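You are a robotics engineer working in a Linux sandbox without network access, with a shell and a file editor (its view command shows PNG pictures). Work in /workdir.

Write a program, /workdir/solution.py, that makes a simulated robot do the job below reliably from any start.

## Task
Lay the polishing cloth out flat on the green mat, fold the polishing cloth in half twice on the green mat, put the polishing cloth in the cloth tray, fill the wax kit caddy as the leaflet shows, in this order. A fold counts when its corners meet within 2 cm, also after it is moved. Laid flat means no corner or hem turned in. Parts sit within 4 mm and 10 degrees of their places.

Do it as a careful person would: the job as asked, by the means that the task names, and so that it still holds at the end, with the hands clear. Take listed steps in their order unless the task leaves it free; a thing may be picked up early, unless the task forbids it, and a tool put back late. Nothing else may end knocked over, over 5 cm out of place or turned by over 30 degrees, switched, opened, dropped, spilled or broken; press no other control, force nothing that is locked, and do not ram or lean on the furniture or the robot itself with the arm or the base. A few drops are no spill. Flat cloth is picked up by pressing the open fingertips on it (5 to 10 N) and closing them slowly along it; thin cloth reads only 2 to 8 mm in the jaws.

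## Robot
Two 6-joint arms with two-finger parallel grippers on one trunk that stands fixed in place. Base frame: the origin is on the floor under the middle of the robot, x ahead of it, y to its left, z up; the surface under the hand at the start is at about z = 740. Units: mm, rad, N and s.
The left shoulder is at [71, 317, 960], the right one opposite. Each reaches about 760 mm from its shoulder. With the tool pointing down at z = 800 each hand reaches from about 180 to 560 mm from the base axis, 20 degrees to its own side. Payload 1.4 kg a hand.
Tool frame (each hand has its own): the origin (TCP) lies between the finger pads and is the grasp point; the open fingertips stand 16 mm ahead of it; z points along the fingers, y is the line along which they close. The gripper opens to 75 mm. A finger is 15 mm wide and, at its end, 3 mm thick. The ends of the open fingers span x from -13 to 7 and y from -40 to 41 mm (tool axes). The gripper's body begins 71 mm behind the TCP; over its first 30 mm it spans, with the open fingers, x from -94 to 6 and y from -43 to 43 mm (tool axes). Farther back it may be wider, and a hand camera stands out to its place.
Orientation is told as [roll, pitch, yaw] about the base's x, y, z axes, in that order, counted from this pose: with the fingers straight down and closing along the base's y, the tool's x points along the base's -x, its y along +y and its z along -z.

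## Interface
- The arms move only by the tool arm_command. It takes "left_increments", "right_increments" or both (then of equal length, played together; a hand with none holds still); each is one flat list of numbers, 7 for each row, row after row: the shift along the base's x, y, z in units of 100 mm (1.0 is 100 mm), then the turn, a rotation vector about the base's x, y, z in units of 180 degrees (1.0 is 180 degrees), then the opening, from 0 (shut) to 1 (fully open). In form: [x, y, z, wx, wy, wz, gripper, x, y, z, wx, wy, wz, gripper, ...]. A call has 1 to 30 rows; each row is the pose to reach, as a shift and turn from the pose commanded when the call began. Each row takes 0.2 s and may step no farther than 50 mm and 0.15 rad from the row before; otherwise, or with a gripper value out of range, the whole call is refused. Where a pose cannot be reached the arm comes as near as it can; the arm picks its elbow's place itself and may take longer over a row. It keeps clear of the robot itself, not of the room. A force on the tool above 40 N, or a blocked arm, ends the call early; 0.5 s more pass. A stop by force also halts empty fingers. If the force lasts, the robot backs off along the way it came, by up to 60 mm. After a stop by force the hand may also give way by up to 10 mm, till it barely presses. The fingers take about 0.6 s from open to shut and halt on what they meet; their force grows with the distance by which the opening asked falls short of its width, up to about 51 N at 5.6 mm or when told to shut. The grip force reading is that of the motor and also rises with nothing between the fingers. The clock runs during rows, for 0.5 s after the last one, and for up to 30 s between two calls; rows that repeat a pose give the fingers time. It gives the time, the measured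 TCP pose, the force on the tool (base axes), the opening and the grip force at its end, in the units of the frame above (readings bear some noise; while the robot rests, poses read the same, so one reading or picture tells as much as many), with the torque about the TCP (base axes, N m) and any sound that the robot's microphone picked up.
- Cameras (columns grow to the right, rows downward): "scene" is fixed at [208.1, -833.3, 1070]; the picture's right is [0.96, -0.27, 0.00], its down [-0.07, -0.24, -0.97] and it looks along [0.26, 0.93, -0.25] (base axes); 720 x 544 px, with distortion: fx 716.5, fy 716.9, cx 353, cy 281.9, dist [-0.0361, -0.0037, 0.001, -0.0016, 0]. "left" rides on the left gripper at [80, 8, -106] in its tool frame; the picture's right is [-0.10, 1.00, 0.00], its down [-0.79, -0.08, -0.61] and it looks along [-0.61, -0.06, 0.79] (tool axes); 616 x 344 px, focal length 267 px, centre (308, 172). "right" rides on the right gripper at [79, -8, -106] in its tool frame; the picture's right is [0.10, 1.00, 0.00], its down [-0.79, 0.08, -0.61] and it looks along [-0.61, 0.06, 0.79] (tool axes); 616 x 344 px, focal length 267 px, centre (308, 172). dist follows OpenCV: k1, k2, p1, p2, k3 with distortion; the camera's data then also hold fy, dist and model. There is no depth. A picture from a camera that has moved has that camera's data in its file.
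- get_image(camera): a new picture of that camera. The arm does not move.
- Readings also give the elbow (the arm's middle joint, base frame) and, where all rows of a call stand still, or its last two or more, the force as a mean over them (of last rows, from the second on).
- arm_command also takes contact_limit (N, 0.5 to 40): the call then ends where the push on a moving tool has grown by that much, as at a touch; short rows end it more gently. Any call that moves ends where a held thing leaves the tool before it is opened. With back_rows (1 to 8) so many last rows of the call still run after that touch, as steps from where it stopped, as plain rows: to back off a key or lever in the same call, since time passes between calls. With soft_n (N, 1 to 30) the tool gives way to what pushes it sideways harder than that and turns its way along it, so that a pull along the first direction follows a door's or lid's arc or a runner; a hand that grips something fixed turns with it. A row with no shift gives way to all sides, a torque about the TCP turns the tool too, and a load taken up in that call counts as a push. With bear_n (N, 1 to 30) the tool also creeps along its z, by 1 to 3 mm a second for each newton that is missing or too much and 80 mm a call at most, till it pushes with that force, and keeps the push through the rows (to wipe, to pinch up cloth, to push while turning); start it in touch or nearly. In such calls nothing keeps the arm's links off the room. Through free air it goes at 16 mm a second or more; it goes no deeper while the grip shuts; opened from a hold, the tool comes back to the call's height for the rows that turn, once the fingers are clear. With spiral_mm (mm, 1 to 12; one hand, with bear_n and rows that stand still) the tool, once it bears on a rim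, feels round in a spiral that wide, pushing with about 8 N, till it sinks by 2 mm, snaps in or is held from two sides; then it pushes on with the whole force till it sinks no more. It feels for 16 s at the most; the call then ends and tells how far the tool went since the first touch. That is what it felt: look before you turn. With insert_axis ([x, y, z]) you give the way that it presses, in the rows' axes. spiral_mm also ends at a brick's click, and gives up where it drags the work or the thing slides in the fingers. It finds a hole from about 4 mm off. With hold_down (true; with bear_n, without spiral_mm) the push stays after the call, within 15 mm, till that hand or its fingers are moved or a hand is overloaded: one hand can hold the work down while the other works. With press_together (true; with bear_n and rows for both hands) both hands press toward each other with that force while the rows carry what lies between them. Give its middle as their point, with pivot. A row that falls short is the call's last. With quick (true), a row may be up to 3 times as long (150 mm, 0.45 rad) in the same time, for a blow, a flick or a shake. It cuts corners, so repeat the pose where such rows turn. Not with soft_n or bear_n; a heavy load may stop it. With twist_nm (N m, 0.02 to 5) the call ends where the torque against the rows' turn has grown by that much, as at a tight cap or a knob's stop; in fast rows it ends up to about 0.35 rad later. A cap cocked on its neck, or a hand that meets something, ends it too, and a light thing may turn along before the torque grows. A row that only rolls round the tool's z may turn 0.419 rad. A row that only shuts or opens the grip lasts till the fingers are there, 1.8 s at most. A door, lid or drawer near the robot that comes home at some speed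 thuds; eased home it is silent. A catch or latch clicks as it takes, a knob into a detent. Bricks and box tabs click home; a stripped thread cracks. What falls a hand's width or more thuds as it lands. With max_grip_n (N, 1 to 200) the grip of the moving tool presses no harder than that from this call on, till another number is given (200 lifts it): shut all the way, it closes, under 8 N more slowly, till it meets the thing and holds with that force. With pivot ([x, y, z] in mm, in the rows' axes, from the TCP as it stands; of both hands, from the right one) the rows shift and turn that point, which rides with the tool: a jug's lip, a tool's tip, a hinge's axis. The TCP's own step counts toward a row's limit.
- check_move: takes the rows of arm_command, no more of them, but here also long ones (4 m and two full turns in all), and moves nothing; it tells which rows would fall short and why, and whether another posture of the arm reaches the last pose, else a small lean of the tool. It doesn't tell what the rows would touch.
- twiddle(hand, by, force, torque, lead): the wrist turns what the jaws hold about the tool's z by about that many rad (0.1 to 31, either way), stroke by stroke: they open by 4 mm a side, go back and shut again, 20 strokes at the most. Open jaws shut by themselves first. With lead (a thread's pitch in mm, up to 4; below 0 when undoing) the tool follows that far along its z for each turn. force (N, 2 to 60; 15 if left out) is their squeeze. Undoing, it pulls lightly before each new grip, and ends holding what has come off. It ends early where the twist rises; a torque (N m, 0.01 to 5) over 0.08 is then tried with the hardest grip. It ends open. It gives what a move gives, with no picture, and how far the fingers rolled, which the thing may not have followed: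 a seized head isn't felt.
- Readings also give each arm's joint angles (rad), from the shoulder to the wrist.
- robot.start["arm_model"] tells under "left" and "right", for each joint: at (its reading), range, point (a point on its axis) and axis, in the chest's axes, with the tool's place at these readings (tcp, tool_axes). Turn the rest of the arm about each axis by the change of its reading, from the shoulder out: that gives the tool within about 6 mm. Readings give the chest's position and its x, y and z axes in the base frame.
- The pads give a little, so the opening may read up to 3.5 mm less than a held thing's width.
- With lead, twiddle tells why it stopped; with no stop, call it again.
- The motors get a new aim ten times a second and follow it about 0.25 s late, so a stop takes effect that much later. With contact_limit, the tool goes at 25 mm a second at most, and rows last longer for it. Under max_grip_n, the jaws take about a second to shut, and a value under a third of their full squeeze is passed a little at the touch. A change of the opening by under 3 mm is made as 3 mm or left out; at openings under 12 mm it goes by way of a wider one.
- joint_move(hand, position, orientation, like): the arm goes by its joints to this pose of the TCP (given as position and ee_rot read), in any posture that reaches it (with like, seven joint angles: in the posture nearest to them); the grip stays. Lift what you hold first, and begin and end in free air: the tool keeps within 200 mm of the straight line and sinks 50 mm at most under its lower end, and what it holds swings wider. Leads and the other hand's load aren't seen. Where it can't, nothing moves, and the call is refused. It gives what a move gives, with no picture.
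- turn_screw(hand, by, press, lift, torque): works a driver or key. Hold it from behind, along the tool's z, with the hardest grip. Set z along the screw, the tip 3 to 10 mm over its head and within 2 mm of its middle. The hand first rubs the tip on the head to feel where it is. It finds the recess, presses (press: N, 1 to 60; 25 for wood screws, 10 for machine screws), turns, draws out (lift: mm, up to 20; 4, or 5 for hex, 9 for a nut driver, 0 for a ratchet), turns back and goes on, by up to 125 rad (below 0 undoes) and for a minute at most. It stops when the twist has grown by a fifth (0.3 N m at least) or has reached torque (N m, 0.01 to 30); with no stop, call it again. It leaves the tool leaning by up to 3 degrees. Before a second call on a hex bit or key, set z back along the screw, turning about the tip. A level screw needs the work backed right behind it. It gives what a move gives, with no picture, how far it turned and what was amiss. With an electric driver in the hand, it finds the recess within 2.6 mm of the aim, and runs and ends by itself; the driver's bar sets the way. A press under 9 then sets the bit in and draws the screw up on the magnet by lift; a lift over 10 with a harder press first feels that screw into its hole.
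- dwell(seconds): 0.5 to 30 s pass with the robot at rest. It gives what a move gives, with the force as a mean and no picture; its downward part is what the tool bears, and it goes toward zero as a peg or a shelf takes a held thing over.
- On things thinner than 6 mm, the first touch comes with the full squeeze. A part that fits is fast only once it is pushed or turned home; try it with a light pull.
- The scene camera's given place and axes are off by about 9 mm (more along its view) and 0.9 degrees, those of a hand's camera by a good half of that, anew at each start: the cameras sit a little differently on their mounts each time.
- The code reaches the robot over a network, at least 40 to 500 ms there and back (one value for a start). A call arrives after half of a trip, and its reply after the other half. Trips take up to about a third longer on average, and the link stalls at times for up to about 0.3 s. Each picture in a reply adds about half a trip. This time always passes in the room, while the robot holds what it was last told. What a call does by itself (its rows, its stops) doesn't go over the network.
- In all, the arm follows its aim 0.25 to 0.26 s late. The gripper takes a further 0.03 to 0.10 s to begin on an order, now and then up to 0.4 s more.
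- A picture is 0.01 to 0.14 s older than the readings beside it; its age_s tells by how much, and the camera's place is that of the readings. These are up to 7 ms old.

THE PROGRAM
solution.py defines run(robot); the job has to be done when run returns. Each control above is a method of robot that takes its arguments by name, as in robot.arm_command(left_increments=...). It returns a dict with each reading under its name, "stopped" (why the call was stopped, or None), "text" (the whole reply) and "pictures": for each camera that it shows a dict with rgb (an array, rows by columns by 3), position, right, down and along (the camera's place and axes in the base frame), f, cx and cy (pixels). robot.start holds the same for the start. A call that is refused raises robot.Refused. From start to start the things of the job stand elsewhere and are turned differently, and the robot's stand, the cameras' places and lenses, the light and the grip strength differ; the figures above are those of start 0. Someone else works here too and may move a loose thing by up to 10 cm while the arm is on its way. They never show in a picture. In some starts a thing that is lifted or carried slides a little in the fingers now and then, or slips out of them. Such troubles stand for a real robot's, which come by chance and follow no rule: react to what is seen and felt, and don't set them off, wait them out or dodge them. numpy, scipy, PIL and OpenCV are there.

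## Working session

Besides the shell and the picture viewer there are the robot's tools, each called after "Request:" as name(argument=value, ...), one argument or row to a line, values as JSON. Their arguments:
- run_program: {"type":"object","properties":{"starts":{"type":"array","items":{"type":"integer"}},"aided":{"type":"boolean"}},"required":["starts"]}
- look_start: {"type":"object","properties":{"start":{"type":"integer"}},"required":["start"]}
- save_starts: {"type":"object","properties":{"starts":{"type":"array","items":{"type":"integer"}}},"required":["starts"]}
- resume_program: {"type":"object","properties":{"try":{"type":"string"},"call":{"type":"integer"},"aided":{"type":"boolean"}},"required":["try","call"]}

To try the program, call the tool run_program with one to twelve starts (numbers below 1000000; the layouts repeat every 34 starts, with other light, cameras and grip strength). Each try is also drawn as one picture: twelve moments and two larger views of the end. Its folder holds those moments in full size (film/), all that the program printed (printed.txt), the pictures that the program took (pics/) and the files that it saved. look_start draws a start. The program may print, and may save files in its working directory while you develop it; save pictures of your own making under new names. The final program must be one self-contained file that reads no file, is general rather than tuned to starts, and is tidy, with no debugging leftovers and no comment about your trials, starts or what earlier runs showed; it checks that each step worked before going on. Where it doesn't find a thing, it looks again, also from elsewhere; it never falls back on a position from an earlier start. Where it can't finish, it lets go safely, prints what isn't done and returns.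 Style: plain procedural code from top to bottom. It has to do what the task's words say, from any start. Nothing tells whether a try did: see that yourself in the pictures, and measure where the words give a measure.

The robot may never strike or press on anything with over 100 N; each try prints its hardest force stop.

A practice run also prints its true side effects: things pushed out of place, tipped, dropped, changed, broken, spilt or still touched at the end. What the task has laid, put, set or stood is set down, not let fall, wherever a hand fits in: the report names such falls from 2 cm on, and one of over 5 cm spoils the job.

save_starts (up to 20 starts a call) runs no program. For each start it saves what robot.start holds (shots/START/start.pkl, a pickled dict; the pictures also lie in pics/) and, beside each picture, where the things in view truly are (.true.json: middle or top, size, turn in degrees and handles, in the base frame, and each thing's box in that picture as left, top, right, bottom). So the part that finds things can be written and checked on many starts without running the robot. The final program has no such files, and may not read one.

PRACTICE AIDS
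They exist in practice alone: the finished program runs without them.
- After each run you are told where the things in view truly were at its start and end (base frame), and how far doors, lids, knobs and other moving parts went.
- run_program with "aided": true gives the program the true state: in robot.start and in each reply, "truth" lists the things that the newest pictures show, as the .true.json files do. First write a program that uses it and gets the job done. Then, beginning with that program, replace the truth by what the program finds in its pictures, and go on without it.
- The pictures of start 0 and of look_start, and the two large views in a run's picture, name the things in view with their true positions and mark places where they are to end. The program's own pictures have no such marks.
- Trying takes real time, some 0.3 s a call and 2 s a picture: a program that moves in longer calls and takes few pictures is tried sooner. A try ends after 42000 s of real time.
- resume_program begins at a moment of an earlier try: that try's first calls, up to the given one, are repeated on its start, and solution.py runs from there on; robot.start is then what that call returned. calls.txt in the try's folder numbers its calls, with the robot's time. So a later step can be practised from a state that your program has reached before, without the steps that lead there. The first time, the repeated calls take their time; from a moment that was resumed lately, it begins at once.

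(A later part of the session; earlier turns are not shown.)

View /workdir/view/m.png

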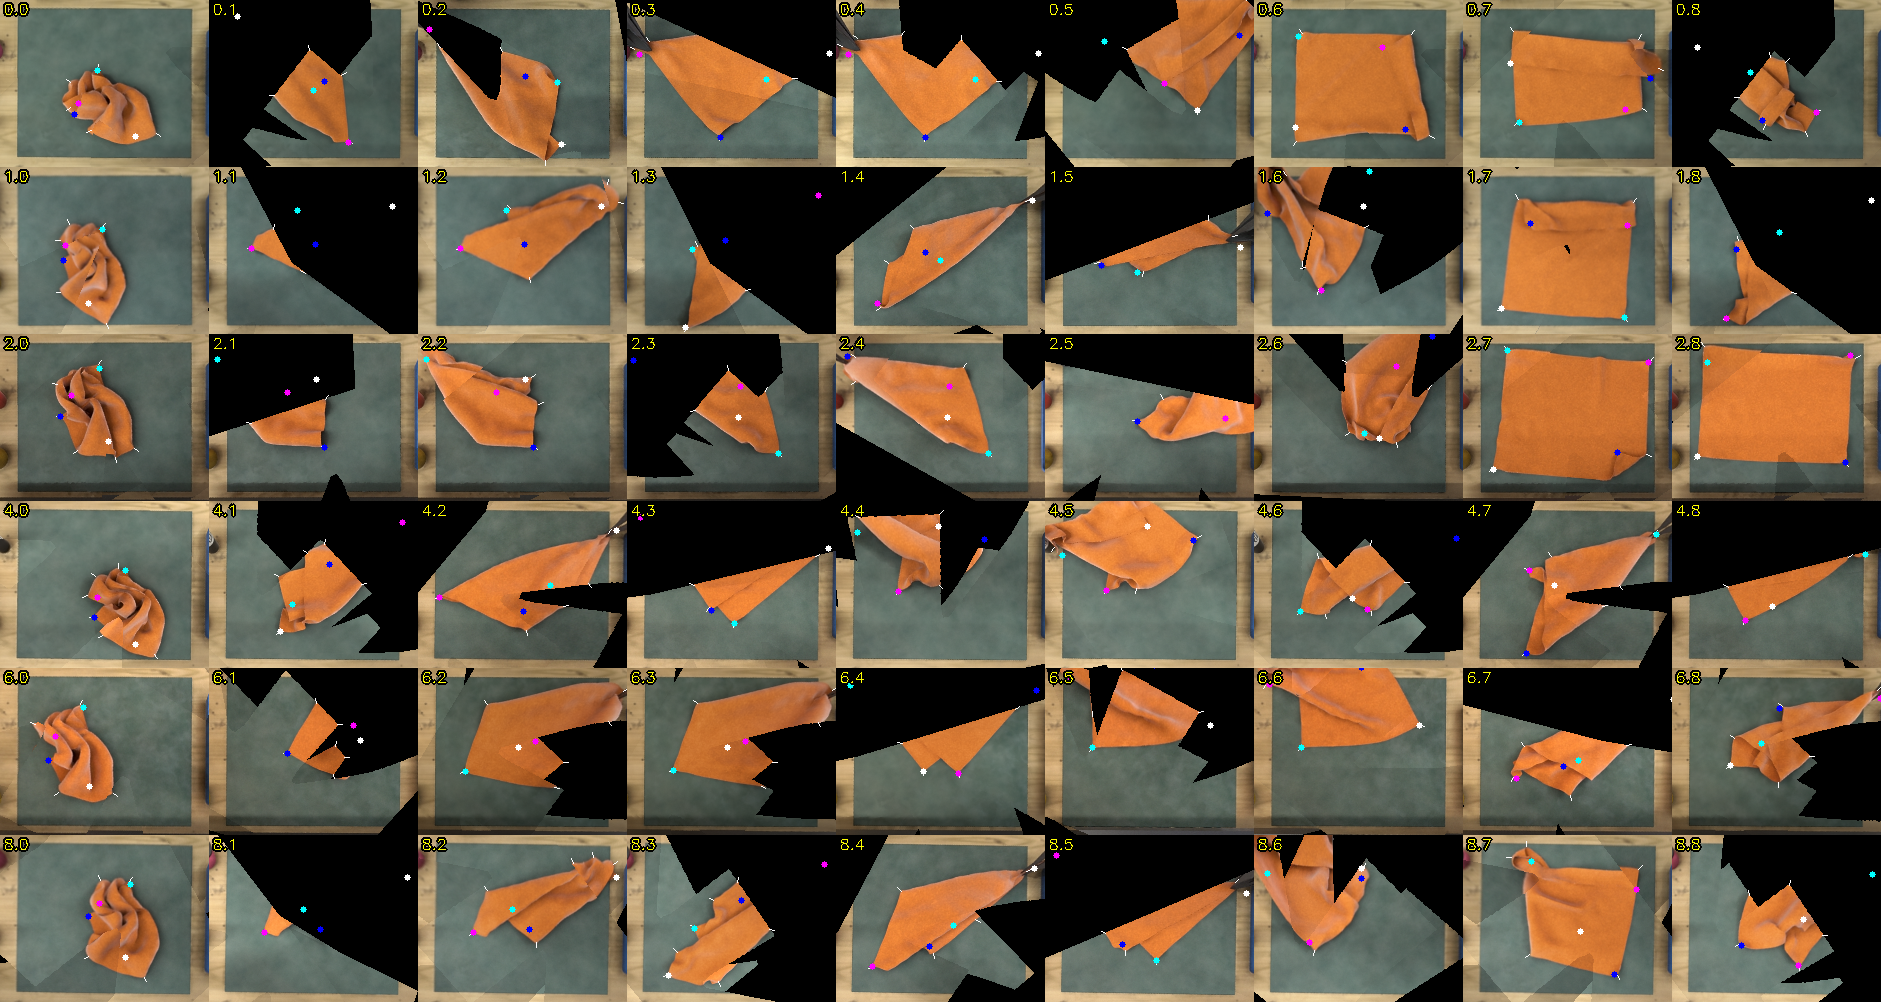

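```bash
cd /workdir; ls; ls src dev; wc -l src/*.py
```

```text
__pycache__
dev
pics
runs
shots
solution.py
src
start0
view
dev:
build.py
cal1.py
cal2.py
cal3.py
e0.py
e1.py
e10.py
e11.py
e12.py
e13.py
e14.py
e2.py
e3.py
e4.py
e5.py
e6.py
e7.py
e8.py
e9.py
fake.py
fric.py
g1.py
g2.py
kin.py
kp.py
lg.sh
lib0.py
lib1.py
load.py
mk.sh
mkresume.py
mont.py
old
old_p5_run008.py
src_before_017
sumlog.sh
summary.py
summary2.py
t1.py
t2.py
t3.py
t4.py
t5.py
t6.py
t7.py
t8.py
t9.py
tips.py
v1.py
v2.py
v3.py
v4.py
v5.py
v6.py
v7.py
v8.py
v9.py

src:
p1_model.py
p2_motion.py
p3_sight.py
p4_cloth_sight.py
p5_cloth.py
p6_fold.py
x_dev.py
x_layouts.py
x_resume.py
   253 src/p1_model.py
   341 src/p2_motion.py
   333 src/p3_sight.py
    84 src/p4_cloth_sight.py
   357 src/p5_cloth.py
    94 src/p6_fold.py
    47 src/x_dev.py
     3 src/x_layouts.py
    15 src/x_resume.py
  1527 total
```

```bash
cd /workdir; cat src/p1_model.py src/p2_motion.py
```

```text
"""Spread, fold and stow the polishing cloth, then fill the wax kit caddy.

Lengths are in mm and angles in rad, in the base frame. Poses are true poses: the errors of
the arms and of the hand cameras are estimated from the mat, the caddy and the fingertips.
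"""
import itertools
import pickle, time  #DEV

import cv2
import numpy as np
from scipy.ndimage import gaussian_filter1d, maximum_filter1d, minimum_filter1d
from scipy.optimize import least_squares
from scipy.spatial.transform import Rotation

DEG = np.pi / 180
UP = np.array([0.0, 0.0, 1.0])
HANDS = ("left", "right")
OTHER = {"left": "right", "right": "left"}

# The robot.
SHOULDER = {"left": np.array([60.0, 300.0, 960.0]), "right": np.array([60.0, -300.0, 960.0])}
UPPER_ARM, FOREARM, FOREARM_BEND = 264.0, np.hypot(245, 60), np.arctan2(60, 245)
WRIST_TO_TCP = np.array([44.0, 0.0, 166.3])
TOOL_DOWN = np.diag([-1.0, 1.0, -1.0])
JOINT_LOW = np.array([-2.5, -1.536, 0.035, -1.536, -1.536, -2.059])
JOINT_HIGH = np.array([2.5, 2.059, 3.054, 1.536, 1.536, 2.059])
LINK_MASS = np.array([0.15, 1.47, 0.98, 0.47, 0.4, 0.7])
STIFFNESS = np.array([80.0, 80, 80, 10, 10, 10])
FRICTION_LAG = np.array([0.22, 0.42, 0.55, 0.40, 0.45, 0.40]) * DEG
GEAR_PLAY = np.array([0.15, 0.04, 0.02, 0.02, 0.07, 0.05]) * DEG
EXTRA_TILTS = np.arange(-60, 96, 2.5) * DEG
FULL_OPENING = 75.0
TIP_AHEAD = 16.0
# A finger from its tip on: z in the tool frame, x of its curved back, its thickness.
FINGER_PROFILE = np.array([[16, -6.5, 3], [5, -15, 4.6], [-5, -22.3, 6.5], [-12, -26, 8.2], [-26, -36, 14],
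                           [-40, -49, 20], [-52, -66, 23], [-63, -94, 24]])

# Errors of one arm: joint offsets, sag per N m, play under gravity, shift and lean of its
# foot, shift and turn of its camera. Both arms, the mat and the caddy share one estimate.
OFFSET, SAG, PLAY = slice(0, 6), slice(6, 12), slice(12, 18)
SHIFT, LEAN, CAMERA_SHIFT, CAMERA_TURN = slice(18, 21), slice(21, 24), slice(24, 27), slice(27, 30)
ERROR_MEAN = np.r_[np.zeros(6), np.array([0, .03, .1, .2, 0, 0, 0, 0, 0, .1, .1, .35]) * DEG, np.zeros(12)]
ERROR_SPREAD = np.r_[np.array([.7, 1, 1.5, 2, 2, 2.5, 0, .1, .15, .4, .3, 0, 0, .05, .08, .2, .15, .3]) * DEG,
                     7, 3, 3, .3 * DEG, .6 * DEG, 0, 3.5, 3.5, 3.5, np.full(3, .45 * DEG)]
SLOTS = {"left": slice(0, 30), "right": slice(30, 60), "mat": slice(60, 63), "caddy": slice(63, 66)}

# The things of the job.
TABLE_Z, MAT_Z = 740.0, 743.0
MAT_HALF = np.array([180.0, 210.0])
SHORT, LONG, DIAGONAL = 300.0, 360.0, 469.0
PINCH_PUSH, RIDGE_OPENING = 8.0, 50.0

state = {}


class GiveUp(Exception):
    """The job cannot be carried on."""


def log(*words):  #DEV
    with np.printoptions(precision=1, suppress=True, linewidth=200), open("log.txt", "a") as f:  #DEV
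        print("%6.1f %5d" % (state["reading"]["time_s"], time.time() - state["t0"]), *words, file=f)  #DEV


# ---------------------------------------------------------------- geometry

def turn(axis, angle):
    """Rotation matrices about the x (0), y (1) or z (2) axis."""
    angle = np.asarray(angle, float)
    matrix = np.zeros(angle.shape + (3, 3))
    i, j = (axis + 1) % 3, (axis + 2) % 3
    matrix[..., axis, axis] = 1
    matrix[..., i, i] = matrix[..., j, j] = np.cos(angle)
    matrix[..., j, i] = np.sin(angle)
    matrix[..., i, j] = -np.sin(angle)
    return matrix


def spun(vector):
    return Rotation.from_rotvec(vector).as_matrix()


def turn_between(first, second):
    return Rotation.from_matrix(second @ first.T).as_rotvec()


def apply(matrix, vector):
    return np.einsum("...ij,...j->...i", matrix, vector)


def length(vector):
    return np.linalg.norm(vector, axis=-1)


def unit(vector):
    vector = np.asarray(vector, float)
    return vector / (length(vector)[..., None] + 1e-9)


def bearing(vector):
    return np.arctan2(vector[..., 1], vector[..., 0])


def heading(angle):
    return np.stack([np.cos(angle), np.sin(angle)], -1)


def wrapped(angle):
    return (angle + np.pi) % (2 * np.pi) - np.pi


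def across(vector):
    return np.stack([-vector[..., 1], vector[..., 0]], -1)


def at_height(xy, z):
    xy = np.asarray(xy, float)[..., :2]
    return np.concatenate([xy, np.broadcast_to(np.asarray(z, float)[..., None], xy.shape[:-1] + (1,))], -1)


def combinations(*choices):
    """One flat array for each argument, together holding every combination."""
    return [grid.ravel() for grid in np.meshgrid(*choices, indexing="ij")]


def tool_turn(yaw, tilt=0.0, side=0.0, spin=0.0):
    """Tool axes: fingers down and facing yaw, then tilted forward, to the side, and spun."""
    return turn(2, yaw) @ turn(1, -np.asarray(tilt)) @ turn(0, side) @ turn(2, spin) @ TOOL_DOWN


# ---------------------------------------------------------------- arm model

def chain(hand, q):
    """Joint places, joint axes, TCP and tool axes of a flawless arm."""
    frame = turn(2, q[..., 0])
    place = SHOULDER[hand] + np.zeros(q.shape[:-1] + (3,))
    places, axes = [place], [frame[..., 2]]
    steps = (((20, 0, 0), 1, 0), ((0, 0, UPPER_ARM), 1, np.pi / 2), ((245, 0, 60), 1, np.pi / 2),
             ((0, 0, -74), 0, 0), ((0, 0, 0), 2, 0))
    for joint, (link, axis, zero) in enumerate(steps, 1):
        place = place + frame @ np.array(link, float)
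        frame = frame @ turn(axis, q[..., joint] - zero)
        places.append(place)
        axes.append(frame[..., axis])
    frame = frame @ TOOL_DOWN
    return np.stack(places, -2), np.stack(axes, -2), place + frame @ WRIST_TO_TCP, frame


def solve_chain(hand, position, axes):
    """Joint angles of a flawless arm; not a number where the pose is too far."""
    wrist = position - axes @ WRIST_TO_TCP - SHOULDER[hand]
    swing = bearing(wrist)
    rest = turn(2, -swing) @ axes @ TOOL_DOWN
    pitch = np.arctan2(rest[..., 0, 2], rest[..., 2, 2])
    out = length(wrist[..., :2]) - 20 + 74 * np.sin(pitch)
    up = wrist[..., 2] + 74 * np.cos(pitch)
    span = np.hypot(out, up)
    with np.errstate(invalid="ignore"):
        shoulder = np.arctan2(out, up) - np.arccos((UPPER_ARM ** 2 + span ** 2 - FOREARM ** 2) / (2 * UPPER_ARM * span))
        elbow = np.arccos((span ** 2 - UPPER_ARM ** 2 - FOREARM ** 2) / (2 * UPPER_ARM * FOREARM)) + FOREARM_BEND
    return np.stack([swing, shoulder, elbow, pitch - shoulder - elbow + np.pi,
                     -np.arcsin(np.clip(rest[..., 1, 2], -1, 1)), np.arctan2(rest[..., 1, 0], rest[..., 1, 1])], -1)


def gravity_torque(hand, q):
    places, axes, _, tool = chain(hand, q)
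    centres = (places + np.concatenate([places[..., 1:, :], places[..., 5:, :]], -2)) / 2
    centres[..., 5, :] += tool @ np.array([5.0, 0.0, 70.0])
    weight = 9.81e-3 * LINK_MASS[:, None]
    moment = np.flip(np.cumsum(np.flip(weight * centres, -2), -2), -2) - np.cumsum(weight[::-1], 0)[::-1] * places
    return np.sum(np.cross(UP, moment) * axes, -1)


def yielding(hand, q):
    """How far the motors' aims lie beyond q for each newton with which the fingertips press down."""
    places, axes, position, tool = chain(hand, q)
    tips = position + TIP_AHEAD * tool[..., 2]
    return -1e-3 * np.cross(axes, tips[..., None, :] - places)[..., 2] / STIFFNESS


def errors_of(name):
    return state["estimate"][SLOTS[name]]


def joint_error(hand, q):
    errors, torque = errors_of(hand), gravity_torque(hand, q)
    return errors[OFFSET] + errors[SAG] * torque + errors[PLAY] * np.tanh(torque / 0.05)


def true_pose(hand, q, sense=0.0):
    """Where the tool is when the motors read q; sense is the way that each joint last went."""
    errors = errors_of(hand)
    _, _, position, axes = chain(hand, q + joint_error(hand, q) - GEAR_PLAY * sense)
    lean = spun(errors[LEAN])
    return SHOULDER[hand] + errors[SHIFT] + (position - SHOULDER[hand]) @ lean.T, lean @ axes


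def motor_angles(hand, position, axes):
    errors = errors_of(hand)
    lean = spun(errors[LEAN])
    q = solve_chain(hand, SHOULDER[hand] + (position - SHOULDER[hand] - errors[SHIFT]) @ lean, lean.T @ axes)
    return q - joint_error(hand, q - errors[OFFSET])


def slack(q):
    """How far the joints are from their ends and the arm from being stretched; below 0 is out of reach."""
    ends = np.minimum(q - JOINT_LOW, JOINT_HIGH - q).min(-1) - 0.035
    return np.nan_to_num(np.minimum(ends, (q[..., 2] - FOREARM_BEND - 0.3) / 2), nan=-1.0)


def camera_pose(hand, position, axes):
    errors, (place, turned) = errors_of(hand), state["mount"][hand]
    return position + axes @ (place + errors[CAMERA_SHIFT]), axes @ spun(errors[CAMERA_TURN]) @ turned


def read_angles(hand):
    angles, sign = state["reading"][hand + "_joint angles"], 1 if hand == "left" else -1
    return np.array([-sign * angles[0], angles[1], angles[3], angles[4], sign * (angles[5] - np.pi / 2), sign * angles[6]])


def read_sense(hand):
    return np.tanh((state["aim"][hand] - read_angles(hand)) / 0.004)


def tool_pose(hand):
    return true_pose(hand, read_angles(hand), read_sense(hand))


def jaw_width(hand):
    return state["reading"][hand + "_grip_width"]


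def wake(robot):
    """Take over the start readings; nothing is known yet of the room."""
    state.clear()
    state.update(robot=robot, reading=robot.start, aim={}, goal={}, sense={}, push={}, grip={}, mount={}, lens={},
                 holding={}, parts={}, fixtures={}, pictures=[])
    state["t0"] = time.time()  #DEV
    state["estimate"] = np.r_[ERROR_MEAN, ERROR_MEAN, np.zeros(6)]
    state["doubt"] = np.diag(np.r_[ERROR_SPREAD, ERROR_SPREAD, np.zeros(6)] ** 2)
    for hand in HANDS:
        q, picture = read_angles(hand), robot.start["pictures"][hand]
        _, _, position, axes = chain(hand, q)
        state["aim"][hand], state["goal"][hand], state["sense"][hand], state["push"][hand] = q, q, np.zeros(6), 0.0
        state["grip"][hand] = jaw_width(hand)
        state["mount"][hand] = (axes.T @ (picture["position"] - position), axes.T @ given_axes(picture))
        state["lens"][hand] = (picture["f"], np.array([picture["cx"], picture["cy"]]), picture["rgb"].shape[1::-1])


def given_axes(picture):
    return Rotation.from_matrix(np.array([picture["right"], picture["down"], picture["along"]]).T).as_matrix()


# ---------------------------------------------------------------- clearance

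def hand_points(opening):
    """Points on the fingers, the gripper's body and the camera's stick, in the tool frame."""
    points = []
    for z, back, thick in FINGER_PROFILE:
        for x, side in itertools.product(np.linspace(6, back, 2 + int(6 - back) // 22), (-1, 1)):
            points += [(x, side * opening / 2, z), (x, side * (opening / 2 + thick * (1 - (6 - x) / 170)), z)]
    points += itertools.product((-94, -69, -44, -19, 6), (-47, -24, 0, 24, 47), (-71, -98))
    points += [(x, 0, -112) for x in (20, 40, 60)]
    points += itertools.product((70, 102), (-19, 19), (-98, -128))
    return np.array(points, float)


def arm_balls(hand, q):
    """Centres and radii of balls that cover the wrist and the two long links."""
    places, _, position, axes = chain(hand, q + errors_of(hand)[OFFSET])
    shoulder, elbow, knuckle, wrist = (places[..., k, :] for k in (1, 2, 3, 4))
    centres = [wrist + axes[..., 2] * 40, wrist, (wrist + knuckle) / 2, knuckle]
    centres += [elbow + (knuckle - elbow) * k / 4 for k in range(4)] + [(shoulder + elbow) / 2]
    return np.stack(centres, -2) + errors_of(hand)[SHIFT], np.array([36, 52, 52, 42, 45, 40, 40, 40, 45.0])


def box_distance(points, box):
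    centre, axes, half = box
    beyond = np.abs((points - centre) @ axes) - half
    return length(np.maximum(beyond, 0)) + np.minimum(beyond.max(-1), 0)


def post_distance(points, xy, radius, top):
    out, up = length(points[..., :2] - xy) - radius, points[..., 2] - top
    return np.hypot(np.maximum(out, 0), np.maximum(up, 0)) + np.minimum(np.maximum(out, up), 0)


def room_distance(points, ignore=()):
    """Distance from points to the nearest thing that stands on the table or belongs to the robot's trunk."""
    nearest = box_distance(points, (np.array([-20.0, 0, 875]), np.eye(3), np.array([150.0, 400, 45])))
    nearest = np.minimum(nearest, box_distance(points, (np.array([0.0, 0, 840]), np.eye(3), np.array([170.0, 170, 80]))))
    nearest = np.minimum(nearest, post_distance(points, np.array([-40.0, 0]), 60, 1700))
    for name, box in state["fixtures"].items():
        if name not in ignore:
            nearest = np.minimum(nearest, box_distance(points, box))
    for name, part in state["parts"].items():
        if name not in ignore:
            for radius, height in part["shape"]:
                nearest = np.minimum(nearest, post_distance(points, part["xy"], radius, part["foot"] + height))
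    return nearest


def clearance(hand, q, opening, ignore=(), other=None):
    """Least gap between an arm at q and the room or the other arm; the fingertips may touch the table."""
    position, axes = true_pose(hand, q)
    model = hand_points(opening)
    points = position[..., None, :] + model @ np.swapaxes(axes, -1, -2)
    centres, radii = arm_balls(hand, q)
    gap = np.minimum(room_distance(points, ignore).min(-1), (room_distance(centres[..., :8, :], ignore) - radii[:8]).min(-1))
    gap = np.minimum(gap, points[..., model[:, 2] < -30, 2].min(-1) - TABLE_Z)
    if "arm" not in ignore:
        other = state["goal"][OTHER[hand]] if other is None else other
        gap = np.minimum(gap, arms_gap(hand, q, other))
    return np.nan_to_num(gap, nan=-99.0)


def arms_gap(hand, q, other):
    """Least gap between this arm at q and the other one at its angles, beyond what the robot keeps by itself."""
    pairs = np.array([[0, 12, -2, 22], [-15, 18, -30, 30], [-48, 20, -56, 34], [-10, 20, -58, 32], [-72, 22, -85, 38], [-22, 22, -85, 38]], float)
    hand_balls = np.vstack([pairs, pairs * (1, -1, 1, 1), [[45, 0, -112, 23], [86, 0, -112, 36]]])
    balls = []
    for name, angles in ((hand, q), (OTHER[hand], other)):
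        centres, radii = arm_balls(name, angles)
        position, axes = true_pose(name, angles)
        balls.append((np.concatenate([centres, position[..., None, :] + hand_balls[:, :3] @ np.swapaxes(axes, -1, -2)], -2),
                      np.r_[radii + (15, 19, 19, 22, 33, 22, 22, 22, 25), hand_balls[:, 3]]))
    (mine, my_radii), (theirs, their_radii) = balls
    squares = np.sum(mine ** 2, -1)[..., :, None] + np.sum(theirs ** 2, -1)[..., None, :] - 2 * mine @ np.swapaxes(theirs, -1, -2)
    return (np.sqrt(np.abs(squares)) - my_radii[:, None] - their_radii).min((-1, -2))


# ---------------------------------------------------------------- motion

def goal_pose(hand):
    return true_pose(hand, state["goal"][hand])


def straight(first, second, count):
    """Poses on the line from one pose to another, without the first."""
    share = np.arange(1, count + 1)[:, None] / count
    return first[0] + share * (second[0] - first[0]), spun(share * turn_between(first[1], second[1])) @ first[1]


def line_rows(hand, start, position, axes, step):
    first = true_pose(hand, start)
    count = max(length(position - first[0]) / step, length(turn_between(first[1], axes)) / min(0.12, step / 120))
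    return motor_angles(hand, *straight(first, (position, axes), int(np.ceil(count + 1e-6))))


def joint_rows(hand, start, end, step):
    shares = np.linspace(0, 1, 41)
    effort = np.r_[0, np.cumsum(row_effort(hand, start + shares[:, None] * (end - start), step, 0.12) + 1e-9)]
    shares = np.interp(np.linspace(0, effort[-1], int(np.ceil(effort[-1])) + 1)[1:], effort, shares)
    return start + shares[:, None] * (end - start)


def play(paths, grips=None, rest=0, push=0.0, **options):
    """Run rows of motor angles, for one hand or both, pressing down with push. Tells whether all were carried out."""
    grips = grips or {}
    count = rest + max([len(rows) for rows in paths.values()] + [np.size(grip) for grip in grips.values()])
    tracks, pieces = {}, np.ones(count, int)
    for hand in set(paths) | set(grips):
        rows, grip = np.reshape(paths.get(hand, state["goal"][hand]), (-1, 6)), np.atleast_1d(grips.get(hand, state["grip"][hand]))
        if np.isnan(rows).any():
            raise GiveUp("a pose is out of reach")
        aims = motor_aims(hand, prolonged(rows, count), prolonged(np.atleast_1d(push), count))
        tracks[hand] = aims, prolonged(grip, count)
        pieces = np.maximum(pieces, np.ceil(row_effort(hand, aims, 47.0, 0.14)).astype(int))
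    marks = np.concatenate([row + np.arange(1, number + 1) / number for row, number in enumerate(pieces)])
    for begin in range(0, len(marks), 30):
        increments = {}
        for hand, (aims, grip) in tracks.items():
            chunk = marks[begin:begin + 30]
            rows = np.stack([np.interp(chunk, np.arange(count + 1), column) for column in aims.T], -1)
            increments[hand + "_increments"] = to_increments(hand, rows, grip[np.ceil(chunk).astype(int) - 1])
        reading = state["reading"] = state["robot"].arm_command(**increments, **options)
        state.setdefault("calls", []).append(({hand: state["aim"][hand].copy() for hand in HANDS}, {k: v for k, v in reading.items() if k != "pictures"}, options))  #DEV
        for hand in tracks:  #DEV
            log(" ", hand, len(increments[hand + "_increments"]) // 7, "rows to", goal_pose(hand)[0], "off", tool_pose(hand)[0] - goal_pose(hand)[0], "F", reading[hand + "_force"], "w", jaw_width(hand), reading["stopped"] or "", [(k, v) for k, v in reading.items() if not k.startswith(("left_", "right_", "chest", "time", "text", "pictures", "stopped", "truth", "left joints", "right joints", "stops so far"))] or "")  #DEV
        if reading["stopped"] or any("out of reach" in key for key in reading):
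            log("  TEXT", [line for line in reading["text"].splitlines() if not line.startswith(("left_", "right_", "chest", "time", "left joints", "right joints"))])  #DEV
            for hand in tracks:
                state["goal"][hand] = state["aim"][hand] = read_angles(hand)
                state["sense"][hand], state["push"][hand] = np.zeros(6), 0.0
            return False
    return True


def prolonged(rows, count):
    return rows[np.minimum(np.arange(count), len(rows) - 1)]


def row_effort(hand, rows, step, swing):
    """The steps from row to row, as shares of the longest allowed shift or turn."""
    _, _, positions, axes = chain(hand, rows)
    turns = Rotation.from_matrix(axes[1:] @ np.swapaxes(axes[:-1], 1, 2)).magnitude()
    return np.maximum(length(np.diff(positions, axis=0)) / step, turns / swing)


def motor_aims(hand, rows, pushes):
    """The aims for the motors, from the present one on: each joint is led by as much as friction and the push hold it back."""
    aims = [state["aim"][hand]]
    for q, push in zip(rows, pushes):
        changed = np.any(q != state["goal"][hand]) or push != state["push"][hand]
        state["sense"][hand] = np.clip(state["sense"][hand] + (q - state["goal"][hand]) / 0.003, -1, 1)
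        state["goal"][hand], state["push"][hand] = q, push
        aims.append(q + FRICTION_LAG * state["sense"][hand] + push * yielding(hand, q) if changed else aims[-1])
    return np.array(aims)


def to_increments(hand, aims, grips):
    _, _, origin, origin_axes = chain(hand, state["aim"][hand])
    _, _, positions, axes = chain(hand, aims)
    state["aim"][hand], state["grip"][hand] = aims[-1], grips[-1]
    rows = np.c_[(positions - origin) / 100, turn_between(origin_axes, axes) / np.pi, np.clip(np.divide(grips, FULL_OPENING), 0, 1)]
    return rows.ravel().tolist()


def slide(hand, position, axes=None, step=25.0, grip=None, **options):
    """Move the tool on a straight line."""
    axes = goal_pose(hand)[1] if axes is None else axes
    rows = line_rows(hand, state["goal"][hand], np.asarray(position, float), axes, step)
    return play({hand: rows}, None if grip is None else {hand: grip}, **options)


def settle(hands, within=1.5, tries=2):
    """Push the joints that friction has left short of their goal."""
    for _ in range(tries):
        increments = {}
        for hand in hands:
            if length(tool_pose(hand)[0] - goal_pose(hand)[0]) > within:
                q, aim = read_angles(hand), state["aim"][hand]
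                missing = state["goal"][hand] + GEAR_PLAY * read_sense(hand) - q
                way = np.sign(missing)
                pushed = q + missing + way * np.maximum(FRICTION_LAG * 0.8, way * (aim - q))
                pushed = np.where(np.abs(missing) > 0.1 * DEG, pushed, aim)
                pushed = state["goal"][hand] + np.clip(pushed - state["goal"][hand], -2 * DEG, 2 * DEG)
                increments[hand + "_increments"] = to_increments(hand, pushed[None], [state["grip"][hand]])
        if not increments:
            return
        state["reading"] = state["robot"].arm_command(**increments)
        log("  settle", [tool_pose(hand)[0] - goal_pose(hand)[0] for hand in hands])  #DEV


def raised(hand, q, rise, retreat):
    """The posture that holds the tool higher and nearer, tilted outward as far as the wrist needs; or None."""
    position, axes = true_pose(hand, q)
    outward = np.array([np.cos(q[0]), np.sin(q[0]), 0.0])
    tilt, back = combinations(np.arange(0, 70, 6) * DEG, np.array([0.0, 25, 50, -25]))
    options = motor_angles(hand, position + rise * UP - (back[:, None] + retreat) * outward, spun(tilt[:, None] * np.cross(outward, UP)) @ axes)
    cost = np.where(slack(options) > 0.01, tilt + np.abs(back) / 60, np.inf)
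    return options[np.argmin(cost)] if np.isfinite(cost.min()) else None


def route(hand, end, opening, ignore=(), step=42.0, load=None):
    """Rows to a posture that keep clear of the room: direct if possible, else over the top."""
    start = state["goal"][hand]

    def gaps(rows):
        gap = clearance(hand, rows, opening, ignore)
        position, axes = true_pose(hand, rows)
        gap = np.minimum(gap, position[:, 2] - MAT_Z)
        if load is not None:
            points = position[:, None] + load @ np.swapaxes(axes, 1, 2)
            gap = np.minimum(gap, np.minimum(room_distance(points, ignore), points[..., 2] - TABLE_Z).min(-1))
        return gap

    first, last = gaps(np.array([start, end]))
    best, best_score = None, -np.inf
    for away, toward in sorted(itertools.product(((0, 0), (50, 0), (110, 0), (30, 65), (180, 0)), repeat=2), key=np.sum):
        stops = [start, raised(hand, start, *away) if any(away) else start, raised(hand, end, *toward) if any(toward) else end, end]
        if any(stop is None for stop in stops):
            continue
        legs = [(a, b) for a, b in zip(stops, stops[1:]) if a is not b]
        fine = np.vstack([joint_rows(hand, a, b, 14.0) for a, b in legs])
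        way = np.cumsum(length(np.diff(true_pose(hand, np.vstack([start, fine]))[0], axis=0)))
        wanted = np.minimum(25, np.minimum(first - 2 + 0.2 * way, last - 2 + 0.2 * (way[-1] - way)))
        score = (gaps(fine) - wanted).min()
        if score > best_score:
            best, best_score = legs, score
        if score >= 0:
            break
    if best_score < -15:
        return None
    return np.vstack([joint_rows(hand, a, b, step) for a, b in best])


def leaning(hand, position, axes):
    """Tilt, side tilt and spin of the tool, counted from the way that the arm reaches; the spin within the wrist's range."""
    rest = turn(2, -bearing(position - SHOULDER[hand])) @ axes @ TOOL_DOWN
    return np.stack([-np.arctan2(rest[..., 0, 2], rest[..., 2, 2]), -np.arcsin(rest[..., 1, 2]),
                     np.clip(np.arctan2(rest[..., 1, 0], rest[..., 1, 1]), -1.85, 1.85)], -1)


def tilted_postures(hand, positions, leanings, ignore=()):
    """For each position the postures with that leaning and any further tilt, and what each of them costs."""
    tilt, side, spin = leanings.T[..., None]
    options = motor_angles(hand, positions[:, None], tool_turn(bearing(positions - SHOULDER[hand])[:, None], tilt + EXTRA_TILTS, side, spin))
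    usable = (slack(options) > 0) & (np.abs(tilt + EXTRA_TILTS) < 40 * DEG + (positions[:, 2:] - MAT_Z - 20) / 200)
    gap = np.zeros(usable.shape)
    gap[usable] = clearance(hand, options[usable], 10.0, ("arm", *ignore))
    return options, np.where(gap > 0, EXTRA_TILTS ** 2 + (np.maximum(20 - gap, 0) / 10) ** 2, np.inf)


def carry_rows(hand, positions, axes, ignore=(), other=None):
    """Rows that take the TCP through the positions and end with these axes, tilted outward as far as the arm needs.

    A position that cannot be held is drawn toward the middle of the arm's range. other is the other arm's rows.
    """
    leanings = np.linspace(leaning(hand, *goal_pose(hand)), leaning(hand, positions[-1], axes), len(positions) + 1)[1:]
    options, cost = tilted_postures(hand, positions, leanings, ignore)
    for _ in range(20):
        beyond = ~np.isfinite(cost.min(1))
        if not beyond.any():
            break
        log("BEYOND", hand, positions[beyond].round().tolist())  #DEV
        easy = SHOULDER[hand] + at_height(380 * unit((positions - SHOULDER[hand])[:, :2]), -60)
        positions = positions + 8 * beyond[:, None] * unit(easy - positions)
        options[beyond], cost[beyond] = tilted_postures(hand, positions[beyond], leanings[beyond], ignore)
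    else:
        raise GiveUp("the %s hand cannot carry the cloth that way" % hand)
    cost[-1] *= 20
    if other is not None:
        rows, tilts = np.nonzero(np.isfinite(cost))
        cost[rows, tilts] += (np.maximum(18 - arms_gap(hand, options[rows, tilts], other[rows]), 0) / 7) ** 2
    jump = 16 * (EXTRA_TILTS[:, None] - EXTRA_TILTS) ** 2
    total, came_from = 16 * EXTRA_TILTS ** 2 + cost[0], []
    for row_cost in cost[1:]:
        came_from.append(np.argmin(total + jump, 1))
        total = np.min(total + jump, 1) + row_cost
    chosen = [int(np.argmin(total))]
    for links in came_from[::-1]:
        chosen.append(links[chosen[-1]])
    return options[np.arange(len(positions)), chosen[::-1]]


def carry(ways, step, axes=None, ignore=()):
    """Take one hand or both along their points, in step with each other, and on again if a slip ends the call."""
    ways = {hand: np.vstack([goal_pose(hand)[0], way]) for hand, way in ways.items()}
    legs = np.max([length(np.diff(way, axis=0)) for way in ways.values()], 0)
    along = np.r_[0, np.cumsum(legs + 1e-6)]
    marks = np.linspace(0, along[-1], int(np.ceil(along[-1] / step)) + 1)[1:]
    courses = {hand: (np.stack([np.interp(marks, along, column) for column in way.T], -1), axes[hand] if axes else goal_pose(hand)[1])
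               for hand, way in ways.items()}
    paths = {hand: carry_rows(hand, *course, ignore) for hand, course in courses.items()}
    for hand in HANDS if len(paths) == 2 else ():
        if arms_gap("left", paths["left"], paths["right"]).min() < 12:
            paths[hand] = carry_rows(hand, *courses[hand], ignore, paths[OTHER[hand]])
    if len(paths) == 2:  #DEV
        log("GAP", int(arms_gap("left", paths["left"], paths["right"]).min()))  #DEV
    for _ in range(3):
        if play(paths):
            return True
        if "left the tool" not in str(state["reading"]["stopped"]):
            break
        reached = np.argmin(sum(length(rows - state["goal"][hand]) for hand, rows in paths.items()))
        paths = {hand: rows[reached:] for hand, rows in paths.items()}
    return False


def within_reach(points, axes, way, ignore=()):
    """The least shift along a way after which each hand can hold its point, with a little to spare."""
    for shift in sorted(np.arange(-240, 241, 10.0), key=abs):
        for hand, point in points.items():
            positions = point + np.outer([shift - 6, shift + 6], at_height(way, 0))
            if not np.isfinite(tilted_postures(hand, positions, leaning(hand, positions, axes[hand]), ignore)[1].min(1)).all():
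                break
        else:
            return shift
    return 0.0


def travel(hand, end, grip=None, ignore=(), step=42.0, load=None):
    """Go to a posture through free air."""
    opening = state["grip"][hand] if grip is None else grip
    rows = route(hand, end, max(opening, jaw_width(hand)), ignore, step, load)
    if rows is None and OTHER[hand] not in state["holding"]:
        park(OTHER[hand])
        rows = route(hand, end, max(opening, jaw_width(hand)), ignore, step, load)
    if rows is None:
        raise GiveUp("there is no free way for the %s arm" % hand)
    return play({hand: rows}, {hand: opening})


def park(hand):
    """Fold an arm away, high up on its own side."""
    sign = 1 if hand == "left" else -1
    q = np.array([sign * 0.75, -0.15, 1.65, 1.35, 0.0, 0.0])
    if np.abs(state["goal"][hand] - q).max() > 0.05:
        rows = route(hand, q, jaw_width(hand))
        if rows is not None:
            play({hand: rows})
```

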